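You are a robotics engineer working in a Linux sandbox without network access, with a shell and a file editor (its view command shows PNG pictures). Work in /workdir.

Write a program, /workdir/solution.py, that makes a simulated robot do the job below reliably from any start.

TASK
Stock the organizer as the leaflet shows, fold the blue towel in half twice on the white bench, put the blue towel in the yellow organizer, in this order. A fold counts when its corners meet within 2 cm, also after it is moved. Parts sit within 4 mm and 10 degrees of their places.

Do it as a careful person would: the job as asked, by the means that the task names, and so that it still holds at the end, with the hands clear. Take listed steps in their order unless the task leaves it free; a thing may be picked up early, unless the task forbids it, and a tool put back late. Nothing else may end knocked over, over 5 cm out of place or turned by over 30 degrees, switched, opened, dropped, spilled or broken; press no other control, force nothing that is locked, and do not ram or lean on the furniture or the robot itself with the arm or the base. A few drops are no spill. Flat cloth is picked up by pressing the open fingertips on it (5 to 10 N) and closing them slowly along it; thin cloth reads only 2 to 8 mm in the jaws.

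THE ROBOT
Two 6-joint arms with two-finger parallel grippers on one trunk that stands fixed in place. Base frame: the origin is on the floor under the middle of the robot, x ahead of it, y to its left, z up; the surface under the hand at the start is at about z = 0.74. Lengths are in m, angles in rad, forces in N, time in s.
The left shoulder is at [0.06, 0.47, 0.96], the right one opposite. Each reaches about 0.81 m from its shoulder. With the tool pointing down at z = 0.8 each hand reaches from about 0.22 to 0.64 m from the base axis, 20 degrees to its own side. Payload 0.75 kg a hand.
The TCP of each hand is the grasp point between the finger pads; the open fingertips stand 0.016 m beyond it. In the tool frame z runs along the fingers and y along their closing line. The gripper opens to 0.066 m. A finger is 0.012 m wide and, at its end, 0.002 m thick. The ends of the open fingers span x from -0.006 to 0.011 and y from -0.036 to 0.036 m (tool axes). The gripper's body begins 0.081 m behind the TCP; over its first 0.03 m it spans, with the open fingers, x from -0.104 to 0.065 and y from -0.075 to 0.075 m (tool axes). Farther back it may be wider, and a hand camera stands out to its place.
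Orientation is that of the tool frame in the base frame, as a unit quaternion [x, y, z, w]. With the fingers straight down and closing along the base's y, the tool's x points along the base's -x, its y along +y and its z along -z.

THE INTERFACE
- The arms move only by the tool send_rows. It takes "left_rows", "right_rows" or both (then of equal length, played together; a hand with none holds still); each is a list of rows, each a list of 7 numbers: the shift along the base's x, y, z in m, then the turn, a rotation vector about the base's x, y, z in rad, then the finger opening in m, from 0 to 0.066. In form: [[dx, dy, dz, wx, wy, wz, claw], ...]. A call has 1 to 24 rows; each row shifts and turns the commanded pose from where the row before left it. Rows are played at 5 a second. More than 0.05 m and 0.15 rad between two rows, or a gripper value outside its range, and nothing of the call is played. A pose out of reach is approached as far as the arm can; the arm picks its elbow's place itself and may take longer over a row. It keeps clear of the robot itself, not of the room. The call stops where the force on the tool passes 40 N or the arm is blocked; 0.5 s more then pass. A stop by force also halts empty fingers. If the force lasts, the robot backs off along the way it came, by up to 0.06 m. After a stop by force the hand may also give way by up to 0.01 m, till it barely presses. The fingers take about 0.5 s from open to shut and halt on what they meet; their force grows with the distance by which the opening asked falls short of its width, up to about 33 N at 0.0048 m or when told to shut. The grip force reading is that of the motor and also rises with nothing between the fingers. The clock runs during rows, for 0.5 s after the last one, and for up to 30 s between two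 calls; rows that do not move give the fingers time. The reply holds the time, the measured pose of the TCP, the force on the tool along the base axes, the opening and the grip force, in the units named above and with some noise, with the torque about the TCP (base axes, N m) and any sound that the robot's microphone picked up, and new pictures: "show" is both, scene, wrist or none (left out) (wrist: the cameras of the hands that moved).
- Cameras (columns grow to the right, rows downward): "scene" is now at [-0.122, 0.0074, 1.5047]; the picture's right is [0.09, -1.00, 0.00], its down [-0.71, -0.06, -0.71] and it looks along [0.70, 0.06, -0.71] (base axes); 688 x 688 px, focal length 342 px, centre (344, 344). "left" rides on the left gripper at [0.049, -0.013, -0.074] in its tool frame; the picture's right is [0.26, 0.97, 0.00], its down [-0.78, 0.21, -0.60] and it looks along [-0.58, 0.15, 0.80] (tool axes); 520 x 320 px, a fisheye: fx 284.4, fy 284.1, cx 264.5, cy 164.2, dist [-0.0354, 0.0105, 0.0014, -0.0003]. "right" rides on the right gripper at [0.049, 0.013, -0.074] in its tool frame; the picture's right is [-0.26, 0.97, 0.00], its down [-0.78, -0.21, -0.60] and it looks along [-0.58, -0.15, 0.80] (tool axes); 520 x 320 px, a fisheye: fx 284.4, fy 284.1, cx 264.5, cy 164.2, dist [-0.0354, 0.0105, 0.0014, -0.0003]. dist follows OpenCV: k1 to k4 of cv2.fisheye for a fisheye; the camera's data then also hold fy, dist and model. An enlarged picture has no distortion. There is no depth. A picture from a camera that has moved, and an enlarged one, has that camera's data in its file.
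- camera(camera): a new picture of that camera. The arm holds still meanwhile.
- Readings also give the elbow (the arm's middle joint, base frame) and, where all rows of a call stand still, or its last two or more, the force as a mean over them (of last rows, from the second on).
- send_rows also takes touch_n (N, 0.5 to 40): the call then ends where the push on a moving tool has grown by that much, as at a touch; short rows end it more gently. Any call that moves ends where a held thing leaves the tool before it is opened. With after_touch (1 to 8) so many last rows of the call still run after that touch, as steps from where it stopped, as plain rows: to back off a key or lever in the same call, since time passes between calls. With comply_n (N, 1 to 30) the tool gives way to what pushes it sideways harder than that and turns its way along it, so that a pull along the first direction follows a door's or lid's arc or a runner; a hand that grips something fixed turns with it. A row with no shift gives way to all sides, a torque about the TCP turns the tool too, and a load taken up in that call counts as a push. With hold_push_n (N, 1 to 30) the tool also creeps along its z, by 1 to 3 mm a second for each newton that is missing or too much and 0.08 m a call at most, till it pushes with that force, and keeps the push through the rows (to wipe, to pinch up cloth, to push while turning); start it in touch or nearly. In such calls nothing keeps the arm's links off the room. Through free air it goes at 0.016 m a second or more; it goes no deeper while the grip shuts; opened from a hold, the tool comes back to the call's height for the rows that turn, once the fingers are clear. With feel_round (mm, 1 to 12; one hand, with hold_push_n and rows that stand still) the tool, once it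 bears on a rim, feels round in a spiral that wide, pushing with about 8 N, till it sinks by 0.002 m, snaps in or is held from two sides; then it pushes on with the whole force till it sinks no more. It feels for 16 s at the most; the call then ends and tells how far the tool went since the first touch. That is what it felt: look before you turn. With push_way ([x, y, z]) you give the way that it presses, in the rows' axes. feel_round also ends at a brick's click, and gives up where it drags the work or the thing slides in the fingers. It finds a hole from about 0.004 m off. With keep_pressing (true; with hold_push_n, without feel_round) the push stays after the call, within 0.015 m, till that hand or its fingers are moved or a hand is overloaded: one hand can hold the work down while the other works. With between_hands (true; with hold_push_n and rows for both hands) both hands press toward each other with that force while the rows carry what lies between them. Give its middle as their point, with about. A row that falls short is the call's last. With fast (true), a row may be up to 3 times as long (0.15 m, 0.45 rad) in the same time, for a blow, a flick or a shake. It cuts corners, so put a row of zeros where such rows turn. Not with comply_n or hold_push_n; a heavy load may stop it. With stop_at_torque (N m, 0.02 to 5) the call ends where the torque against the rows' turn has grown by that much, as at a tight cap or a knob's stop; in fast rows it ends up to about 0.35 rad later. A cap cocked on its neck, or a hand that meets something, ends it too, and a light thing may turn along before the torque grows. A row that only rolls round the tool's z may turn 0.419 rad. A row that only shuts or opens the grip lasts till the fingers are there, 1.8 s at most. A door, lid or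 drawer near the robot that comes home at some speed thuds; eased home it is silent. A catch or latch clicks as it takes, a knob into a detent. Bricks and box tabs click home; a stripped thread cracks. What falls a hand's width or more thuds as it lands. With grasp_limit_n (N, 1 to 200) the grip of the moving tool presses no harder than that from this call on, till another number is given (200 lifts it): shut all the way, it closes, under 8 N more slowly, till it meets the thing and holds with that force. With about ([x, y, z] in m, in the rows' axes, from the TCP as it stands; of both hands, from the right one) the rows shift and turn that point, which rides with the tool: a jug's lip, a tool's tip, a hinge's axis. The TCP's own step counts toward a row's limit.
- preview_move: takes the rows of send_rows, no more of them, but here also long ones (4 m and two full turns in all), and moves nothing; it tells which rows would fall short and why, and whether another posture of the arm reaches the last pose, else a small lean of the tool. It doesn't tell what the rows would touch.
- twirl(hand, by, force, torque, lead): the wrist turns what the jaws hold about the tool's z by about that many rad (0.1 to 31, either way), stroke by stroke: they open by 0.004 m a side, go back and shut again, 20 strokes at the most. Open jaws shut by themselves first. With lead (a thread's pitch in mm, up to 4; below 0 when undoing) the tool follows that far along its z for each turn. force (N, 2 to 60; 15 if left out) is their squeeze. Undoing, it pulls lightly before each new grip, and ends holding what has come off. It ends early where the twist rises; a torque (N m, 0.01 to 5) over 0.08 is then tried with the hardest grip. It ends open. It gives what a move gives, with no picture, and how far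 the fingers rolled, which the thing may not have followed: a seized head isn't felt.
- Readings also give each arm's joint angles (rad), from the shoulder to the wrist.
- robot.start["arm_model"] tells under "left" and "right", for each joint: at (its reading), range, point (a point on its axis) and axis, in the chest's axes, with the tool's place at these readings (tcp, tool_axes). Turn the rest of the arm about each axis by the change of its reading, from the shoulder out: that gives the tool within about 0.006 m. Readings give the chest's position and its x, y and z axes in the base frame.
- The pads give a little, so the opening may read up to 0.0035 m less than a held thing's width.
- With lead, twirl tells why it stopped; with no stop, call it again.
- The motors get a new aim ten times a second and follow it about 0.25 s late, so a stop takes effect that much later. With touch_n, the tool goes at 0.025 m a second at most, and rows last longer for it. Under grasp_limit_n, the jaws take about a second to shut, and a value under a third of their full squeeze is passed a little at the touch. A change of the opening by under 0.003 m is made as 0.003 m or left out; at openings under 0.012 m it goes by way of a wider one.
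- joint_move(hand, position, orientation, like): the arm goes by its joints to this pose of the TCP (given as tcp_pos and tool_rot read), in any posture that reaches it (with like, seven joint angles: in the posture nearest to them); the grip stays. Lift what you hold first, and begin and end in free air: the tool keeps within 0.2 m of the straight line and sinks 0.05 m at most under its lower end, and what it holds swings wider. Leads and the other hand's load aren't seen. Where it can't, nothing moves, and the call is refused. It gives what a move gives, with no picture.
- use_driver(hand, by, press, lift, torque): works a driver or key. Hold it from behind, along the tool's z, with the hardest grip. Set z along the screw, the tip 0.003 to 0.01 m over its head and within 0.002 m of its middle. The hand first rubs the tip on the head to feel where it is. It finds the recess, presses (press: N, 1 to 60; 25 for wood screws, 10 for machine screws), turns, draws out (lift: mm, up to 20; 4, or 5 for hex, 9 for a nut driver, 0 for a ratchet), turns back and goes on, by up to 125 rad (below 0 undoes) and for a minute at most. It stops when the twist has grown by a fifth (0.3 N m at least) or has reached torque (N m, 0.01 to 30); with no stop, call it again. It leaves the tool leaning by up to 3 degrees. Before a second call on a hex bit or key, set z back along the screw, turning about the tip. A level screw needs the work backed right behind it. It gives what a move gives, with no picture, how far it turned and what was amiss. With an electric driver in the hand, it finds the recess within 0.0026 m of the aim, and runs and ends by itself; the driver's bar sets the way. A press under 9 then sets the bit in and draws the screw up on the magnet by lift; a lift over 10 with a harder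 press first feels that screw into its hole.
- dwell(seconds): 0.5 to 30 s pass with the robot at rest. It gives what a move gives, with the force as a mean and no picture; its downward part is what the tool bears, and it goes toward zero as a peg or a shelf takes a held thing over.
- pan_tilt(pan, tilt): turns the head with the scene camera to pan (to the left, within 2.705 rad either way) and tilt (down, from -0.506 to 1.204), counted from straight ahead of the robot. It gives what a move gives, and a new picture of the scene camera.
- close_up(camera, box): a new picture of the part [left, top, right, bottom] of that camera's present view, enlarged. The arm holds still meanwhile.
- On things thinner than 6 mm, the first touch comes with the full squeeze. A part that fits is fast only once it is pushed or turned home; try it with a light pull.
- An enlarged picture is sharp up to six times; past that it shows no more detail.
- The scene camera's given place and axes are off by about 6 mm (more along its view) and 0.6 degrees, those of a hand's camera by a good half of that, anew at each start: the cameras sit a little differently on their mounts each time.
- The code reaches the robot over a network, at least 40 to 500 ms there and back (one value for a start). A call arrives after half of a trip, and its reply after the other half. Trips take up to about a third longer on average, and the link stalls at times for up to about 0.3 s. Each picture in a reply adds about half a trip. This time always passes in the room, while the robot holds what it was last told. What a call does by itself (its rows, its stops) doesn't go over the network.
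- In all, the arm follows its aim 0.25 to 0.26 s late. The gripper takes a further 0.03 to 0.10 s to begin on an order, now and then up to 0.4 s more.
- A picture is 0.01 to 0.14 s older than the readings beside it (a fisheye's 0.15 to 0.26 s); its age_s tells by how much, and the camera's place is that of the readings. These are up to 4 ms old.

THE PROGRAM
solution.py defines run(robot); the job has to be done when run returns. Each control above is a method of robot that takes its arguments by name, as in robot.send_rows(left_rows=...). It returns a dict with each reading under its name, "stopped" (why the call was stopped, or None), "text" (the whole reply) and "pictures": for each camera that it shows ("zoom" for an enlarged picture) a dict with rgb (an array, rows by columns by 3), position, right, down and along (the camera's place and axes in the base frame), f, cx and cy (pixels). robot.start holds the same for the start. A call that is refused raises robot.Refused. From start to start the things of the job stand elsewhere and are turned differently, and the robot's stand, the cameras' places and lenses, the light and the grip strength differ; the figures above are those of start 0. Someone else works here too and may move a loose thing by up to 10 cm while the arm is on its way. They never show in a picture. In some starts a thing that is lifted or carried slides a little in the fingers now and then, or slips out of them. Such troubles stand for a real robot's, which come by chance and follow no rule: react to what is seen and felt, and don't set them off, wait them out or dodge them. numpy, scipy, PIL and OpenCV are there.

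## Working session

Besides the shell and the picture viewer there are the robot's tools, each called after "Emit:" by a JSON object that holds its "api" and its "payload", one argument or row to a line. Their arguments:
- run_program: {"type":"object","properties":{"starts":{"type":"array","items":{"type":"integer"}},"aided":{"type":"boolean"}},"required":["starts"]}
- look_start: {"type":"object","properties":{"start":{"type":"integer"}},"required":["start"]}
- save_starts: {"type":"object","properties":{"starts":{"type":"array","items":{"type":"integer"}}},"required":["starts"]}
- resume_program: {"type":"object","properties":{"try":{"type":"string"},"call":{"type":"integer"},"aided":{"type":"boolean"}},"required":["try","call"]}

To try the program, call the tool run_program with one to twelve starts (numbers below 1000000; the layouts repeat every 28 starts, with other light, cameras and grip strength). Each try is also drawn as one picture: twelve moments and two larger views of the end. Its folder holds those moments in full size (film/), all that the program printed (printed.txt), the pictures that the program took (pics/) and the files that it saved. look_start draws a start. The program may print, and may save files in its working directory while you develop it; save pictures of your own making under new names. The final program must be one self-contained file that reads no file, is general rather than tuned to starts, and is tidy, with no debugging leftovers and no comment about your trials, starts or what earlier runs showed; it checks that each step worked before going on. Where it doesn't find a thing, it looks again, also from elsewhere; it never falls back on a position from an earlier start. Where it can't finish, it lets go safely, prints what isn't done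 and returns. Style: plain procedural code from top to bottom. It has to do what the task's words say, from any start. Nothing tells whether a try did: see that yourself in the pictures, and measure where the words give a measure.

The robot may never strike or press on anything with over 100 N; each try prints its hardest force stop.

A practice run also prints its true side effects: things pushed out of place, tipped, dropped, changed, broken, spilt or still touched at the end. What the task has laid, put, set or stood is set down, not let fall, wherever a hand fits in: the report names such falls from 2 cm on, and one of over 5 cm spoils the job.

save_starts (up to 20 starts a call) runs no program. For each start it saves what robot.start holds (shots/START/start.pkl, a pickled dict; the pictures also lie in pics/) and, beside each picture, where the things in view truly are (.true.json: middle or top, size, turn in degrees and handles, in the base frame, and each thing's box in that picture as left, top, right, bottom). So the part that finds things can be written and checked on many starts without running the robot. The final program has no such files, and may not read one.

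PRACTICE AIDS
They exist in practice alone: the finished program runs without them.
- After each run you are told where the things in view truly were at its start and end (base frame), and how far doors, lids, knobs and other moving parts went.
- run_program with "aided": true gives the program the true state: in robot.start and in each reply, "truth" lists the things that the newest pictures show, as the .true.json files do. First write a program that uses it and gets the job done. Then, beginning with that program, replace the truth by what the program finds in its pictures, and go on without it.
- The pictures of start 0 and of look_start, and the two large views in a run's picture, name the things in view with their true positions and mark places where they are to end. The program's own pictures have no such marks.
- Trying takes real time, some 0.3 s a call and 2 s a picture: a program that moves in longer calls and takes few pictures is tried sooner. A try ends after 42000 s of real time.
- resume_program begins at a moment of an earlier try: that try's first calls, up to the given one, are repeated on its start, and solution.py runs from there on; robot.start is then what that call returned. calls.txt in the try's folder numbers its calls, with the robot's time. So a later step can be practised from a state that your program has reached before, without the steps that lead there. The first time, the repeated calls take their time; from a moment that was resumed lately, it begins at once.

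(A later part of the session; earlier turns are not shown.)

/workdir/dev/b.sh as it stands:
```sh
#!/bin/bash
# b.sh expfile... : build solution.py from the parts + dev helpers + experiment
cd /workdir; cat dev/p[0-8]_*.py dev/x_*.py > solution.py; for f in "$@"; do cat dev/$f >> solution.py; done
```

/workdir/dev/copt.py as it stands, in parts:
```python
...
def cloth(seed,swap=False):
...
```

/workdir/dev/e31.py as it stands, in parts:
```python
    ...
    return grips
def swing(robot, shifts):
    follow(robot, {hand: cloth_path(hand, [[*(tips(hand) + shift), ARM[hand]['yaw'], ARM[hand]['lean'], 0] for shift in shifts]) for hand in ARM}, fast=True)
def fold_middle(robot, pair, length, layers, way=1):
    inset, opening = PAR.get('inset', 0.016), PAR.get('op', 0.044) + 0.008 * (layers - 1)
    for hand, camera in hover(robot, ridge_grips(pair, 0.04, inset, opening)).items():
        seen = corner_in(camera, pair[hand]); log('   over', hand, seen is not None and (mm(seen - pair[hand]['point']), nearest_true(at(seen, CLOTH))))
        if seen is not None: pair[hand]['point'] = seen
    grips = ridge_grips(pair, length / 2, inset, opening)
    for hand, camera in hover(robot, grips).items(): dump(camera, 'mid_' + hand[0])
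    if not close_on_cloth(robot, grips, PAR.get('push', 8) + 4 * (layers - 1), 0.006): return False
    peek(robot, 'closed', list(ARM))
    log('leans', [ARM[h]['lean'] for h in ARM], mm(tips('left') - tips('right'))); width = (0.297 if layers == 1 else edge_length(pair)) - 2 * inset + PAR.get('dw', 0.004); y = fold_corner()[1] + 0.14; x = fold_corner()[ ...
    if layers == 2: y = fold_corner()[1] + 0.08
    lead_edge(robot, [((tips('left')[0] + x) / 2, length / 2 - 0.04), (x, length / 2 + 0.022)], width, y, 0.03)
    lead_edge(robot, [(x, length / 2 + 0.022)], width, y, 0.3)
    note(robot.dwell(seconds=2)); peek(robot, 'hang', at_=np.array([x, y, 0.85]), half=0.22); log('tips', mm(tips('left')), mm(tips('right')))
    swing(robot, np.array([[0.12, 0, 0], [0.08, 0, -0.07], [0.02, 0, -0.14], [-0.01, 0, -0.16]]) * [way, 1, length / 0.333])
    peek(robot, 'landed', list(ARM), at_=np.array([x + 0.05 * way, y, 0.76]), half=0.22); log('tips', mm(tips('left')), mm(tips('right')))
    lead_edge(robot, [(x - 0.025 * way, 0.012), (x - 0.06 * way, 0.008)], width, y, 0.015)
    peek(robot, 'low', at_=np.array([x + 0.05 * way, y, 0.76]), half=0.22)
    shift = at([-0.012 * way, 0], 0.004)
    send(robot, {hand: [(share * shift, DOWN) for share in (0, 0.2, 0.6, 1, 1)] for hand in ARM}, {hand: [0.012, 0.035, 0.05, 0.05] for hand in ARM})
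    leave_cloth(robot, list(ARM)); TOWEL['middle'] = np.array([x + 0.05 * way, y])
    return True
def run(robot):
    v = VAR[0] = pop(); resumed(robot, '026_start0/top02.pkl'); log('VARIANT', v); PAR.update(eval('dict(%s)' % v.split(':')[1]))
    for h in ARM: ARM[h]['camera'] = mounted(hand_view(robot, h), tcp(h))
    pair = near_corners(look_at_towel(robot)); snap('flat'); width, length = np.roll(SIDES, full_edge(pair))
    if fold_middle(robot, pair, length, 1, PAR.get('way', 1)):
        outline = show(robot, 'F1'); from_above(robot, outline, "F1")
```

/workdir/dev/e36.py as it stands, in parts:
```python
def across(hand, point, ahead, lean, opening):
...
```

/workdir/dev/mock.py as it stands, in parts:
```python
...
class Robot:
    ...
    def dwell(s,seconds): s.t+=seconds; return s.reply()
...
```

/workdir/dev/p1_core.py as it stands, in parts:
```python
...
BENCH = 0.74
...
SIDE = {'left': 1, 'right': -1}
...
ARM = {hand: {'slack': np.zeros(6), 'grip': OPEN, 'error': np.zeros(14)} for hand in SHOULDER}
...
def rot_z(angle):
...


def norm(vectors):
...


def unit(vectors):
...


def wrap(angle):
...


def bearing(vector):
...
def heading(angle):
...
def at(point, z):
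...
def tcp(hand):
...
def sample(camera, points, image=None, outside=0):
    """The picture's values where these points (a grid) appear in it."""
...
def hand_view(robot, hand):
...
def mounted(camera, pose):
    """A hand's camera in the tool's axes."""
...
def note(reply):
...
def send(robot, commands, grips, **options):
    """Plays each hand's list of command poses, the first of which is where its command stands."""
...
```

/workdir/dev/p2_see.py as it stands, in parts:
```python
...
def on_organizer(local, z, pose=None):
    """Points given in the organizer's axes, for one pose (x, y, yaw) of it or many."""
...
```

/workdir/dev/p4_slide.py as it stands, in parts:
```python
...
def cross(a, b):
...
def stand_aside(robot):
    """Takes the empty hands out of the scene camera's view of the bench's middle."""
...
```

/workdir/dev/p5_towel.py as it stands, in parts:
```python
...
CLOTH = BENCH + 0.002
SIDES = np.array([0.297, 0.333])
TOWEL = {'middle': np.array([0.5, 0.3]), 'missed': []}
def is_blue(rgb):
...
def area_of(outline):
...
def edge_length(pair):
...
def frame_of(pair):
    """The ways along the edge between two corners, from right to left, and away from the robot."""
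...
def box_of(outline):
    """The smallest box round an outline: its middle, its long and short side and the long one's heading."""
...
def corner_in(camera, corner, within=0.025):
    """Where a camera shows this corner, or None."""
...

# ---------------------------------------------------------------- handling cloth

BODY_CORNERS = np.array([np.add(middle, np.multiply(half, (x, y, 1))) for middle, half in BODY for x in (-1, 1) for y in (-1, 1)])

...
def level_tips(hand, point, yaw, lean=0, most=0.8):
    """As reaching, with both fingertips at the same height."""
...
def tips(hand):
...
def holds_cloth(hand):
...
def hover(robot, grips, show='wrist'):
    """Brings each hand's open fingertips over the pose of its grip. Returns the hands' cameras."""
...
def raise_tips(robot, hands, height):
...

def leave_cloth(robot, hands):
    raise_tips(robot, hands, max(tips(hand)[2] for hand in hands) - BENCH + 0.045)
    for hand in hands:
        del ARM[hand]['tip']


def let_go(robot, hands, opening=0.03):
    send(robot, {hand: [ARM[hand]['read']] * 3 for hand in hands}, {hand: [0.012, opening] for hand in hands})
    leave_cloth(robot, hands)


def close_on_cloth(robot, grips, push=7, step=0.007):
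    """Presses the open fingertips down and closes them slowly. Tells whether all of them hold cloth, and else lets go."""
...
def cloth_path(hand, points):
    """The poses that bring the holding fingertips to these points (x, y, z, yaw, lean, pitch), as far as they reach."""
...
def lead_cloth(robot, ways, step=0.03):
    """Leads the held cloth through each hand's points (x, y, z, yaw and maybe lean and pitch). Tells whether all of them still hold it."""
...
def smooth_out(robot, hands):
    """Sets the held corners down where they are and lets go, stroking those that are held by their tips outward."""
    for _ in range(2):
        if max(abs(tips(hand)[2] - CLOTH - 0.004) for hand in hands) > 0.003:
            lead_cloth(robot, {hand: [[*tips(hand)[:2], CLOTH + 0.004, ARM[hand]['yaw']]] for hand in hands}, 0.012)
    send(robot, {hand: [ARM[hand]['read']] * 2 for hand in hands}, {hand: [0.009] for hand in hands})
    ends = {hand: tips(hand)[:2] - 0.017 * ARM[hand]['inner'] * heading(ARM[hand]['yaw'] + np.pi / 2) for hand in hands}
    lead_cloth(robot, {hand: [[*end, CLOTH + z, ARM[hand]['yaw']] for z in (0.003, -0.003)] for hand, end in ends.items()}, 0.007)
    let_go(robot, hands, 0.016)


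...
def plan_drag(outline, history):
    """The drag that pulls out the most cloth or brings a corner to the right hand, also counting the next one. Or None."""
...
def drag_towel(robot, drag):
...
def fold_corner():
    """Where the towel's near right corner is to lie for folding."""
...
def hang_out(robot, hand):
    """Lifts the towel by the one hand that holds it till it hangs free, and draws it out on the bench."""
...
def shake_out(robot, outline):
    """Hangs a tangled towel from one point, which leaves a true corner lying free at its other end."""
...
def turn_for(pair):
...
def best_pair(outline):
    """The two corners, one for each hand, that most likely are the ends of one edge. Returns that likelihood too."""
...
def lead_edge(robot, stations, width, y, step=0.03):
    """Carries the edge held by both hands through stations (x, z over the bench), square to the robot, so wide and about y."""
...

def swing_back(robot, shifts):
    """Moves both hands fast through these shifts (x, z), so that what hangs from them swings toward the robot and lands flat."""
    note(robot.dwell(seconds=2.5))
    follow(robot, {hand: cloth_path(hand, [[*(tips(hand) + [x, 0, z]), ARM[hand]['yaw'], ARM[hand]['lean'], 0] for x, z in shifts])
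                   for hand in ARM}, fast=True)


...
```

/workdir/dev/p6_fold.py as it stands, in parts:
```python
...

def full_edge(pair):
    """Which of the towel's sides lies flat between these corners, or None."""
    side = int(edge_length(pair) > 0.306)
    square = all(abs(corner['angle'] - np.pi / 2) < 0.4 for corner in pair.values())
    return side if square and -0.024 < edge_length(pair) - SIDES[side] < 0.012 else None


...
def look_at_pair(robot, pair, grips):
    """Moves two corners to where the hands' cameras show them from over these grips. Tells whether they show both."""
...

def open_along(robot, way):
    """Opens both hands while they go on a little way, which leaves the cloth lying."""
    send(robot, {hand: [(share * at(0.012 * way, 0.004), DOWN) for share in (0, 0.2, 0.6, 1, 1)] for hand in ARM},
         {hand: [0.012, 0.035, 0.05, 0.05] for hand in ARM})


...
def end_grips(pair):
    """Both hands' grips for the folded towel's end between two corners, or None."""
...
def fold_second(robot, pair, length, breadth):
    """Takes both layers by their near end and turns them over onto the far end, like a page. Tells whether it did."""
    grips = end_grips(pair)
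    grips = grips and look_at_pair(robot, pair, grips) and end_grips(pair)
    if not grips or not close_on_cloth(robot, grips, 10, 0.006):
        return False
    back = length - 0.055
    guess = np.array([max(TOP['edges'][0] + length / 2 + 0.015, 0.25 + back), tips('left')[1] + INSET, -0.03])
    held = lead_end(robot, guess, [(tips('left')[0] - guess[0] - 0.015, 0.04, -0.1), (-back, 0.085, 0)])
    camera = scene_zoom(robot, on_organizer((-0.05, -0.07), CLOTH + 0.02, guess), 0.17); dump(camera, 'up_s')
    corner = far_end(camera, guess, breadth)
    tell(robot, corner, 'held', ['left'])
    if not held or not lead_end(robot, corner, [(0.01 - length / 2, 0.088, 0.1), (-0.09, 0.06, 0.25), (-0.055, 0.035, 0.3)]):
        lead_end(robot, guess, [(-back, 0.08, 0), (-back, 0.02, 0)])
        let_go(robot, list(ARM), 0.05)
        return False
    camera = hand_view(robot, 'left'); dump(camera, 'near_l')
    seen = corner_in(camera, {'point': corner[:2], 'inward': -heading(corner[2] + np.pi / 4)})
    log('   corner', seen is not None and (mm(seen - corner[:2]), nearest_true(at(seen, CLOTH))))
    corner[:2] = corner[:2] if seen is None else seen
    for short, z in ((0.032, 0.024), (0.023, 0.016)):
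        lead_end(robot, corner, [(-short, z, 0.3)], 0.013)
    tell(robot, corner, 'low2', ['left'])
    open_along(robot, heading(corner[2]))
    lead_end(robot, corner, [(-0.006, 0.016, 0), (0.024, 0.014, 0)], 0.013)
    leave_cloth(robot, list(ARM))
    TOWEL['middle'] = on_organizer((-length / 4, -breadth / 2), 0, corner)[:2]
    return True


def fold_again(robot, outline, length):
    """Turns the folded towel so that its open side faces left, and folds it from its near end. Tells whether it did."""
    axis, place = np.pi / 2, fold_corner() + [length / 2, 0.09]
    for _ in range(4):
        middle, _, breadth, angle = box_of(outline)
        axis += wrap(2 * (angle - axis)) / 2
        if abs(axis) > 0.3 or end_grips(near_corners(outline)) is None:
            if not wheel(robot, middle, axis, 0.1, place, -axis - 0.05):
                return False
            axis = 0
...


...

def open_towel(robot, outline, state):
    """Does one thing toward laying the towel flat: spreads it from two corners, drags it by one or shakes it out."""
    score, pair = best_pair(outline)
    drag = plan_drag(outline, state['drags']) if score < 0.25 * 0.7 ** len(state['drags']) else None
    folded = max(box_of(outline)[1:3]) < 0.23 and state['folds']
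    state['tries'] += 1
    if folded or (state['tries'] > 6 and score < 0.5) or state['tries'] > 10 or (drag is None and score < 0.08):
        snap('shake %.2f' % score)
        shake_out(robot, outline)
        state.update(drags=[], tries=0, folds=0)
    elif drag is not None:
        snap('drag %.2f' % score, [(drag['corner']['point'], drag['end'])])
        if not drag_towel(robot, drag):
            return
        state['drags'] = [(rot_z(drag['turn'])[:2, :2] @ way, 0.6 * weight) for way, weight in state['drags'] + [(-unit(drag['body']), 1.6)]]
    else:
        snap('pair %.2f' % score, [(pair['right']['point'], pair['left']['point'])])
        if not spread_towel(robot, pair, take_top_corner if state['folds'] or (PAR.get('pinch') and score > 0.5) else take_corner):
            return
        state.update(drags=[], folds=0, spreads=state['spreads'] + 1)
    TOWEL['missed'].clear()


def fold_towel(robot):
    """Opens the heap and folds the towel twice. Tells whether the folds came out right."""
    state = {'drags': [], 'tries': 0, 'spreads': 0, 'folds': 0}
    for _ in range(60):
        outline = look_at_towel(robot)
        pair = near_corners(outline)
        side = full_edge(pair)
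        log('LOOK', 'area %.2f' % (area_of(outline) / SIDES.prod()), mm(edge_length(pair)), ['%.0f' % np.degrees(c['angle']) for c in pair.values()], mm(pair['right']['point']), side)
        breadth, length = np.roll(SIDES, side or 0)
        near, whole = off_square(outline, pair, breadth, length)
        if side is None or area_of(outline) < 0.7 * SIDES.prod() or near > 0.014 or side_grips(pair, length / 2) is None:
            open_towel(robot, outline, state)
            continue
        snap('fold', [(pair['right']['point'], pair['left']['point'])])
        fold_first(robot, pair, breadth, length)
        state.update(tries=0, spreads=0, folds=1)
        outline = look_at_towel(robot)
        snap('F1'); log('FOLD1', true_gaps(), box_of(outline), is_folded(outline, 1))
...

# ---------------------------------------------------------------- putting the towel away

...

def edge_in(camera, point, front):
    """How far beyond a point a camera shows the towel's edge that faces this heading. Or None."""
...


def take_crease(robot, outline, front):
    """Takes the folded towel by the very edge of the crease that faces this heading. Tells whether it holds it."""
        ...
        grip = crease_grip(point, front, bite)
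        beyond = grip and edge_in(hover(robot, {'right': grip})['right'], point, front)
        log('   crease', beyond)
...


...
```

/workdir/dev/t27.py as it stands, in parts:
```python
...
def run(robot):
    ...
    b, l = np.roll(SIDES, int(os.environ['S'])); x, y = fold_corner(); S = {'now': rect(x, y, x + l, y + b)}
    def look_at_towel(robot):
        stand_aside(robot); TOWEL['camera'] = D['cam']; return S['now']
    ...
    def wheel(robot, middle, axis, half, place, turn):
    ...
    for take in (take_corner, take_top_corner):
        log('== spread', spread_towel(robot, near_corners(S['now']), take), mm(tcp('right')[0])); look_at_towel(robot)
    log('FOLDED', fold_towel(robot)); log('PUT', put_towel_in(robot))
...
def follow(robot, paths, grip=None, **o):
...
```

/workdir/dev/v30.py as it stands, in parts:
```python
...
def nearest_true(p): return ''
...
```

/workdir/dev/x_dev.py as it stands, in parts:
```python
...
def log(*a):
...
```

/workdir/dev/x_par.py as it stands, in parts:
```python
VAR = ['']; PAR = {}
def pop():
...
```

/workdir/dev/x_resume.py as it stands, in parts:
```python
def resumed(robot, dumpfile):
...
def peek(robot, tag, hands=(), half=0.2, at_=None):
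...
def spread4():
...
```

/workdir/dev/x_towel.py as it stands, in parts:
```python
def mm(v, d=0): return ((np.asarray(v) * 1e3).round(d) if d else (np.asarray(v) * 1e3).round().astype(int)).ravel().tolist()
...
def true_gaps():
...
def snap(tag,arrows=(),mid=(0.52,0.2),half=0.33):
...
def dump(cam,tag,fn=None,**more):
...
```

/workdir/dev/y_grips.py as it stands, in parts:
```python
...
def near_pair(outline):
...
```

```bash
cd /workdir; python3 - <<'EOF'
p5=open('/workdir/dev/p5_towel.py').read()
i=p5.index('def swing_back(')
p5=p5[:i]+'''def swing(robot, shifts):
    """Lets what hangs from the hands come to rest, then moves them fast through these shifts (x, z), so that it swings out and lands flat."""
    note(robot.dwell(seconds=2.5))
    follow(robot, {hand: cloth_path(hand, [[*(tips(hand) + [x, 0, z]), ARM[hand]['yaw'], ARM[hand]['lean'], 0] for x, z in shifts])
                   for hand in ARM}, fast=True)


def drop_out(robot):
    """Lays the towel down after a hand has lost it."""
    for hand in ARM:
        if 'tip' in ARM[hand] and not holds_cloth(hand):
            let_go(robot, [hand])
    for hand in ARM:
        if 'tip' in ARM[hand]:
            stand_aside(robot)
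            hang_out(robot, hand)


def span():
    return norm(tips('left') - tips('right'))


def draw_taut(robot):
    """Parts the hands till the edge between them holds them back."""
    def part(step):
        before = span()
        lead_cloth(robot, {'left': [[*(tips('left') + [0, step, 0]), ARM['left']['yaw']]]}, 0.008)
        log('     part', mm(span()), mm(span() - before), ARM['left']['force'])
        return span() - before

    while span() < 0.315 and part(0.015) > 0.009:
        pass
    part(-0.008)


def spread_towel(robot, pair, take):
    """Hangs the towel from two corners, casts its other end ahead and lays it down. Tells whether it took hold."""
    if not take(robot, 'right', pair['right'], turn_for(pair)):
        return False
    if not take(robot, 'left', pair['left'], turn_for(pair)):
        smooth_out(robot, ['right'])
        return False
    (near, right), width = fold_corner(), np.clip(span() - 0.01, 0.2, 0.29)
    log('   spread', mm(edge_length(pair)), mm(span()), [ARM[hand]['width'] for hand in ARM])
    x = min(near + 0.05, 0.4)
    if (lead_cloth(robot, {hand: [[*tips(hand)[:2], BENCH + 0.08, ARM[hand]['yaw']]] for hand in ARM})
            and lead_edge(robot, [(x, 0.33)], width, right + 0.012 + width / 2, 0.04)):
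        draw_taut(robot)
    if not all(map(holds_cloth, ARM)):
        drop_out(robot)
        return True
    width, length = span(), SIDES[int(span() < 0.28)]
    y = right + 0.012 + width / 2
    lead_edge(robot, [(min(near + length - 0.28, 0.4), length + 0.015)], width, y, 0.3)
    peek(robot, 'hang', at_=np.array([x, y, 0.92]), half=0.24); log('    tips', mm(tips('left')), mm(tips('right')))
    swing(robot, [(0.09, 0), (0.18, -0.01), (0.18, -0.01), (0.185, -0.105), (0.185, -0.2)])
    peek(robot, 'cast', at_=np.array([0.55, y, 0.78]), half=0.24); log('    tips', mm(tips('left')), mm(tips('right')))
    lead_edge(robot, [(near + 0.08, 0.05), (near + 0.035, 0.018), (near + 0.01, 0.01)], width, y)
    for hand in ARM:
        ARM[hand]['inner'] = abs(ARM[hand]['inner']) * np.sign(heading(ARM[hand]['yaw'] + np.pi / 2) @ [1, -SIDE[hand]])
    smooth_out(robot, list(ARM))
    TOWEL['middle'] = np.array([near + length / 2, y])
    return True
'''
p5=p5.replace('''def leave_cloth(robot, hands):
    raise_tips(robot, hands, max(tips(hand)[2] for hand in hands) - BENCH + 0.045)
    for hand in hands:
        del ARM[hand]['tip']
''','''def leave_cloth(robot, hands):
    """Raises the hands, which open wide once they are off the cloth."""
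    level = max(tips(hand)[2] for hand in hands) - BENCH
    if min(ARM[hand]['grip'] for hand in hands) < 0.045:
        raise_tips(robot, hands, level + 0.012)
        send(robot, {hand: [ARM[hand]['read']] * 2 for hand in hands}, {hand: [0.05] for hand in hands})
    raise_tips(robot, hands, level + 0.05)
    for hand in hands:
        del ARM[hand]['tip']
''')
p5=p5.replace('''    send(robot, {hand: [ARM[hand]['read']] * 2 for hand in hands}, {hand: [0.009] for hand in hands})
    ends = {hand: tips(hand)[:2] - 0.017 * ARM[hand]['inner'] * heading(ARM[hand]['yaw'] + np.pi / 2) for hand in hands}
    lead_cloth(robot, {hand: [[*end, CLOTH + z, ARM[hand]['yaw']] for z in (0.003, -0.003)] for hand, end in ends.items()}, 0.007)
    let_go(robot, hands, 0.016)
''','''    send(robot, {hand: [ARM[hand]['read']] * 2 for hand in hands}, {hand: [0.012 if ARM[hand]['inner'] else 0.05] for hand in hands})
    ends = {hand: tips(hand)[:2] - 0.019 * ARM[hand]['inner'] * heading(ARM[hand]['yaw'] + np.pi / 2) for hand in hands if ARM[hand]['inner']}
    if ends:
        lead_cloth(robot, {hand: [[*end, CLOTH + z, ARM[hand]['yaw']] for z in (0.003, -0.003)] for hand, end in ends.items()}, 0.007)
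    leave_cloth(robot, hands)
''')
p5=p5.replace('''def look_at_towel(robot):''','''def fit_sides(outline):
    """Where the outline's four sides meet, counterclockwise from near right, how much of each corner is missing, and how crooked the sides are."""
    middle, _, _, angle = box_of(outline)
    turn = rot_z(wrap(4 * angle) / 4)[:2, :2]
    local = (outline - middle) @ turn
    room, lines, crooked = np.abs(local).max(0) - np.abs(local), [], 0
    for axis, sign in ((0, -1), (1, -1), (0, 1), (1, 1)):
        points = local[(sign * local[:, axis] > 0) & (room[:, axis] < 0.06) & (room[:, 1 - axis] > 0.035)]
        if len(points) < 20:
            return None, np.full(4, np.inf), np.inf
        slope, offset = np.polyfit(points[:, 1 - axis], points[:, axis], 1)
        crooked = max(crooked, np.abs(points[:, axis] - slope * points[:, 1 - axis] - offset).max())
        lines.append(np.r_[np.roll([1, -slope], axis), -offset])
    meets = np.cross(lines, np.roll(lines, -1, 0))
    corners = middle + meets[:, :2] / meets[:, 2:] @ turn.T
    return corners, cKDTree(outline).query(corners)[0], crooked


def side_lengths(corners):
    """The lengths of the near, right, far and left side."""
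    return norm(corners - np.roll(corners, 1, 0))


def look_at_towel(robot):''')
p5=p5.replace('''

# ---------------------------------------------------------------- handling cloth''','''

def edge_in(camera, point, front, level=CLOTH):
    """How far beyond a point a camera shows the towel's edge that faces this heading. Or None."""
    steps = np.stack(np.meshgrid(np.arange(0.025, -0.025, -0.0005), np.arange(-0.025, 0.025, 0.001)), -1)
    blue = is_blue(sample(camera, on_organizer(steps, level, np.r_[point, front])))
    rows = blue.any(1) & ~blue[:, 0]
    return np.percentile(steps[0, np.argmax(blue[rows], 1), 0], 70) if rows.sum() > 15 else None


# ---------------------------------------------------------------- handling cloth''')
open('/workdir/dev/p5_towel.py','w').write(p5)

p6=open('/workdir/dev/p6_fold.py').read()
i,j=p6.index('def edge_in('),p6.index('def take_crease(')
p6=p6[:i]+p6[j:]
p6=p6.replace("edge_in(hover(robot, {'right': grip})['right'], point, front)","edge_in(hover(robot, {'right': grip})['right'], point, front, CLOTH + 0.005)")
i,j=p6.index('def full_edge('),p6.index('def open_along(')
p6=p6[:i]+'''def near_pair(corners):
    """The near corners of four."""
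    edge = bearing(corners[3] - corners[0])
    return {hand: {'point': corners[k], 'inward': heading(edge - np.pi / 2 - SIDE[hand] * np.pi / 4)} for hand, k in (('left', 3), ('right', 0))}


def lies_as(outline, shares, leeway=1):
    """The corners of the towel and its sides' full lengths, if it lies flat with these shares of them ahead and across. Else None."""
    corners, missing, crooked = fit_sides(outline)
    log('   fit', shares, corners is not None and (mm(side_lengths(corners)), mm(missing), mm(crooked), mm(corners[0])))
    if crooked < 0.008 * leeway and missing.max() < 0.016 * leeway:
        for sides in (SIDES[::-1], SIDES):
            if np.abs(side_lengths(corners) - np.tile((sides * shares)[::-1], 2) - 0.002).max() < 0.013 * leeway:
                return corners, sides
    return None


def side_grips(points):
    """Both hands' pinches just inside these points of the towel's sides. Or None."""
    along, grips = unit(points['left'] - points['right']), {}
    for hand, point in points.items():
        yaw = bearing(-SIDE[hand] * along)
        pose = level_tips(hand, at(point + 0.016 * heading(yaw), CLOTH + 0.001), yaw, 0, 0.95)
        grips[hand] = pose and {'pose': pose, 'yaw': yaw, 'lean': np.arcsin(pose[1][:2, 2] @ heading(yaw)), 'opening': 0.04, 'drift': (0, 0)}
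    return grips if all(grips.values()) else None


def side_points(corners, share):
    return {'left': corners[3] + share * (corners[2] - corners[3]), 'right': corners[0] + share * (corners[1] - corners[0])}


def fold_first(robot, corners, length, breadth):
    """Lifts the flat towel by its middle line and lays both halves down toward the robot."""
    pair, middles = near_pair(corners), side_points(corners, 0.5)
    along, ahead = frame_of(pair)
    for hand, camera in hover(robot, side_grips(side_points(corners, 0.05))).items():
        for way, aside in ((-ahead, -SIDE[hand] * along), (SIDE[hand] * along, ahead)):
            beyond = edge_in(camera, pair[hand]['point'] + 0.045 * aside, bearing(way))
            middles[hand] = middles[hand] + (beyond or 0) * way
            log('   edge', hand, beyond and mm(beyond))
        dump(camera, 'over_' + hand[0])
    grips = side_grips(middles)
    if grips is None:
        return
    hover(robot, grips, None)
    if not close_on_cloth(robot, grips, 8, 0.006):
        return
    (x, y), width = fold_corner() + [0.12, breadth / 2], breadth - 0.022
    log('   middle', *[mm(tips(hand) - at(middles[hand], BENCH)) for hand in ARM], [round(float(ARM[hand]['lean']), 2) for hand in ARM])
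    if not lead_edge(robot, [((tips('left')[0] + x) / 2, length / 2 - 0.04), (x, length / 2 + 0.022)], width, y):
        return drop_out(robot)
    lead_edge(robot, [(x, length / 2 + 0.022)], width, y, 0.3)
    peek(robot, 'hang1', at_=np.array([x, y, 0.85]), half=0.22)
    swing(robot, np.array([(-0.12, 0), (-0.08, -0.07), (-0.02, -0.14), (0.01, -0.16)]) * [1, length / SIDES[1]])
    peek(robot, 'landed', at_=np.array([x - 0.05, y, 0.76]), half=0.22)
    lead_edge(robot, [(x + 0.025, 0.012), (x + 0.05, 0.008)], width, y, 0.015)
    open_along(robot, np.array([1, 0]))
    leave_cloth(robot, list(ARM))
    TOWEL['middle'] = np.array([x - 0.03, y])


'''+p6[j:]
p6=p6.replace('''    grips = grips and look_at_pair(robot, pair, grips) and end_grips(pair)
''','''    for hand, camera in (hover(robot, grips) if grips else {}).items():
        seen = corner_in(camera, pair[hand])
        dump(camera, 'over_' + hand[0]); log('   over', hand, seen is not None and (mm(seen - pair[hand]['point']), nearest_true(at(seen, CLOTH))))
        pair[hand]['point'] = pair[hand]['point'] if seen is None else seen
    grips = end_grips(pair)
''')
i,j=p6.index('def fold_again('),p6.index('def open_towel(')
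p6=p6[:i]+'''def fold_again(robot, corners, length):
    """Turns the folded towel so that its open side faces left, and folds it from its near end. Tells whether it did."""
    axis = bearing(corners[3] + corners[2] - corners[0] - corners[1])
    for _ in range(4):
        if abs(axis) > 0.3 or end_grips(near_pair(corners)) is None:
            if not wheel(robot, corners.mean(0), axis, 0.1, fold_corner() + [length / 2, 0.09], -axis - 0.05):
                return False
        elif fold_second(robot, near_pair(corners), length, edge_length(near_pair(corners)) - 0.002):
            return True
        found = lies_as(look_at_towel(robot), [1, 0.5], 1.3)
        snap('turned'); log('  TURNED', true_gaps(), found is not None)
        if found is None:
            break
        corners = found[0]
        axis = bearing(corners[1] + corners[2] - corners[0] - corners[3])
    return False


'''+p6[j:]
i,j=p6.index('def open_towel('),p6.index('# ---------------------------------------------------------------- putting')
p6=p6[:i]+'''def open_towel(robot, outline, state):
    """Does one thing toward laying the towel flat: spreads it from two corners, drags it by one or shakes it out."""
    score, pair = best_pair(outline)
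    enough = 0.28 * 0.7 ** len(state['drags']) * np.interp(area_of(outline) / SIDES.prod(), [0.55, 0.8], [1, 0.3])
    drag = plan_drag(outline, state['drags']) if score < enough else None
    state['tries'] += 1
    if (state['folded'] and box_of(outline)[1] < 0.23) or state['tries'] > 7 + 3 * (score > 0.4) or (drag is None and score < 0.06):
        snap('shake %.2f' % score)
        shake_out(robot, outline)
        state.update(drags=[], tries=0, folded=False)
    elif drag is not None:
        snap('drag %.2f' % score, [(drag['corner']['point'], drag['end'])])
        if not drag_towel(robot, drag):
            return
        state['drags'] = [(rot_z(drag['turn'])[:2, :2] @ way, 0.6 * weight) for way, weight in state['drags'] + [(-unit(drag['body']), 1.6)]]
    else:
        snap('pair %.2f' % score, [(pair['right']['point'], pair['left']['point'])])
        if not spread_towel(robot, pair, take_top_corner if state['folded'] or (PAR.get('pinch') and score > 0.5) else take_corner):
            return
        state.update(drags=[], folded=False)
    TOWEL['missed'].clear()


def fold_towel(robot):
    """Opens the heap and folds the towel twice. Tells whether the folds came out right."""
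    state = {'drags': [], 'tries': 0, 'folded': False}
    for _ in range(60):
        outline = look_at_towel(robot)
        log('LOOK', 'area %.2f' % (area_of(outline) / SIDES.prod()))
        flat = lies_as(outline, [1, 1], 1.2 + 0.05 * state['tries'])
        if flat is None or any(side_grips(side_points(flat[0], share)) is None for share in (0.05, 0.53)):
            open_towel(robot, outline, state)
            continue
        snap('fold')
        corners, (length, breadth) = flat
        fold_first(robot, corners, length, breadth)
        state.update(tries=0, folded=True)
        half = lies_as(look_at_towel(robot), [0.5, 1])
        snap('F1'); log('FOLD1', true_gaps(), half is not None)
        if half is not None and fold_again(robot, half[0], breadth):
            quarter = lies_as(look_at_towel(robot), [0.5, 0.5])
            snap('F2'); log('FOLD2', spread4(), true_gaps(), quarter is not None)
            if quarter is not None:
                return True
    return False


'''+p6[j:]
open('/workdir/dev/p6_fold.py','w').write(p6)
EOF
cat > dev/e38.py <<'EOF'

def run(robot):
    v = VAR[0] = pop(); resumed(robot, '026_start0/top02.pkl'); log('VARIANT', v); PAR.update(eval('dict(%s)' % v.split(':')[1]))
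    for h in ARM: ARM[h]['camera'] = mounted(hand_view(robot, h), tcp(h))
    outline = look_at_towel(robot); lies_as(outline, [1, 1])
    for take in (take_corner, take_top_corner):
        spread_towel(robot, best_pair(outline)[1], take)
        outline = look_at_towel(robot); snap('laid'); log(lies_as(outline, [1, 1]) is not None)
EOF
sed -i "s/near_corners(S\['now'\])/best_pair(S['now'])[1]/" dev/t27.py; grep -n "near_corners" dev/p[56]*.py
dev/b.sh t27.py; for E in 0.255 0.355; do for S in 0 1; do echo "#### $E $S"; E=$E S=$S python3 dev/mock.py 0 2>&1 | tail -4;  grep -E "==|REACH|WHEEL|FOLDED|PUT |middle" /tmp/mock/999_start0/log.txt | cut -c1-110 | awk '!s[$2 $3 $4 $5 $6]++ || /==/' | head -24; done; done
```

```text
dev/p5_towel.py:63:def near_corners(outline):
#### 0.255 0
mock ok: calls 128 sim s 218 pics 29
45 == spread True [296, 18, 802]
93 == spread True [316, 34, 835]
96 == fold_first
110    middle [11, -18, 30] [6, 23, 34] [0.0, 0.56]
142 WHEEL True
147 == fold_second
176 FOLDED True
207 == draw_into_tray
218 PUT  (array([ 0.565, -0.235]), 0.16999998688697815, 0.15000000596046448, np.float64(3.141592653589793)) [-
218 PUT True
#### 0.255 1
mock ok: calls 124 sim s 215 pics 29
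42 == spread True [296, 18, 802]
87 == spread True [316, 34, 835]
90 == fold_first
104    middle [11, -18, 28] [6, 23, 34] [0.0, 0.46]
136 WHEEL True
141 == fold_second
172 FOLDED True
203 == draw_into_tray
215 PUT  (array([ 0.565, -0.235]), 0.16999998688697815, 0.15000000596046448, np.float64(3.141592653589793)) [-
215 PUT True
#### 0.355 0
mock ok: calls 127 sim s 215 pics 29
45 == spread True [395, -29, 805]
91 == spread True [411, -15, 845]
94 == fold_first
109    middle [12, -17, 37] [2, 19, 35] [0.0, 0.94]
140 WHEEL True
145 == fold_second
174 FOLDED True
204 == draw_into_tray
215 PUT  (array([ 0.565, -0.235]), 0.16999998688697815, 0.15000000596046448, np.float64(3.141592653589793)) [-
215 PUT True
#### 0.355 1
mock ok: calls 123 sim s 212 pics 29
43 == spread True [395, -29, 805]
87 == spread True [411, -15, 847]
90 == fold_first
104    middle [12, -17, 34] [1, 19, 34] [0.0, 0.94]
135 WHEEL True
141 == fold_second
171 FOLDED True
201 == draw_into_tray
212 PUT  (array([ 0.565, -0.235]), 0.16999998688697815, 0.15000000596046448, np.float64(3.141592653589793)) [-
212 PUT True
```

```bash
cd /workdir; ls dev | tr '\n' ' '; cat dev/b.sh; cat dev/e38.py; cat dev/e28.py; cat dev/x_par.py; wc -l dev/p*.py
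```

```text
an1.py an2.py an3.py an4.py an5.py an6.py an7.py an8.py b.sh base.py c1.py c2.py c3.py c4.py c5.py cal0.py cal1.py chain.py chain2.py cloth.py copt.py crop.py cz.py e1.py e10.py e11.py e12.py e13.py e14.py e15.py e16.py e17.py e18.py e19.py e2.py e20.py e21.py e22.py e23.py e24.py e25.py e27.py e28.py e29.py e3.py e30.py e31.py e32.py e33.py e34.py e35.py e36.py e37.py e38.py e4.py e5.py e6.py e7.py e8.py e9.py jit.py kin0.py kv.py lib.py mm.py mock.py mont.py motion.py mv.py old old_p5_026.py old_p5_054.py old_p5_073.py old_p6_045.py old_p6_048.py old_p6_052.py old_p6_053.py old_p6_054.py old_p6_073.py p1_core.py p2_see.py p3_stock.py p4_slide.py p5_towel.py p6_fold.py pm.py queue.json s1.py sc.py sheet0.py show.py t1.py t12.py t14.py t18.py t22.py t24.py t25.py t26.py t27.py t_push.py tops.py tv.py two.sh tx1.py tx2.py tx3.py v1.py v10.py v11.py v2.py v3.py v30.py v4.py v5.py v6.py v7.py v8.py v9.py wv.py x_dev.py x_par.py x_resume.py x_towel.py y_grips.py y_hem.py y_nip2.py y_scoop.py #!/bin/bash
# b.sh expfile... : build solution.py from the parts + dev helpers + experiment
cd /workdir; cat dev/p[0-8]_*.py dev/x_*.py > solution.py; for f in "$@"; do cat dev/$f >> solution.py; done

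def run(robot):
    v = VAR[0] = pop(); resumed(robot, '026_start0/top02.pkl'); log('VARIANT', v); PAR.update(eval('dict(%s)' % v.split(':')[1]))
    for h in ARM: ARM[h]['camera'] = mounted(hand_view(robot, h), tcp(h))
    outline = look_at_towel(robot); lies_as(outline, [1, 1])
    for take in (take_corner, take_top_corner):
        spread_towel(robot, best_pair(outline)[1], take)
        outline = look_at_towel(robot); snap('laid'); log(lies_as(outline, [1, 1]) is not None)

def run(robot):
    begin(robot); LIMIT[0] = TRUTH['time'] + 600; PAR['pinch'] = start_no() in (1, 3, 7, 9, 21, 4)
    try:
        look_over_bench(robot); home = ORGANIZER['pose']
        back = make_room(robot)
        if not fold_towel(robot): return log('NOT FOLDED')
        LIMIT[0] += 80
        ok = put_towel_in(robot); log('IN', ok, spread4())
        if ok: log('BACK', slide_back(robot, back), mm(ORGANIZER['pose'] - home)); look_at_towel(robot); log('END', spread4(), true_gaps())
    except GiveUp as e: log('GIVEUP', e)

VAR = ['']; PAR = {}
def pop():
    Q = json.load(open('/workdir/dev/queue.json'))
    if 'mock' not in os.getcwd(): json.dump(Q[1:], open('/workdir/dev/queue.json', 'w'))
    return Q[int(os.environ.get('V', 0))]
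def show(robot, tag):
    outline = look_at_towel(robot); snap(tag); log(tag, spread4(), true_gaps(), box_of(outline)); return outline
   482 dev/p1_core.py
   372 dev/p2_see.py
   497 dev/p3_stock.py
   133 dev/p4_slide.py
   667 dev/p5_towel.py
   305 dev/p6_fold.py
     8 dev/pm.py
  2464 total
```

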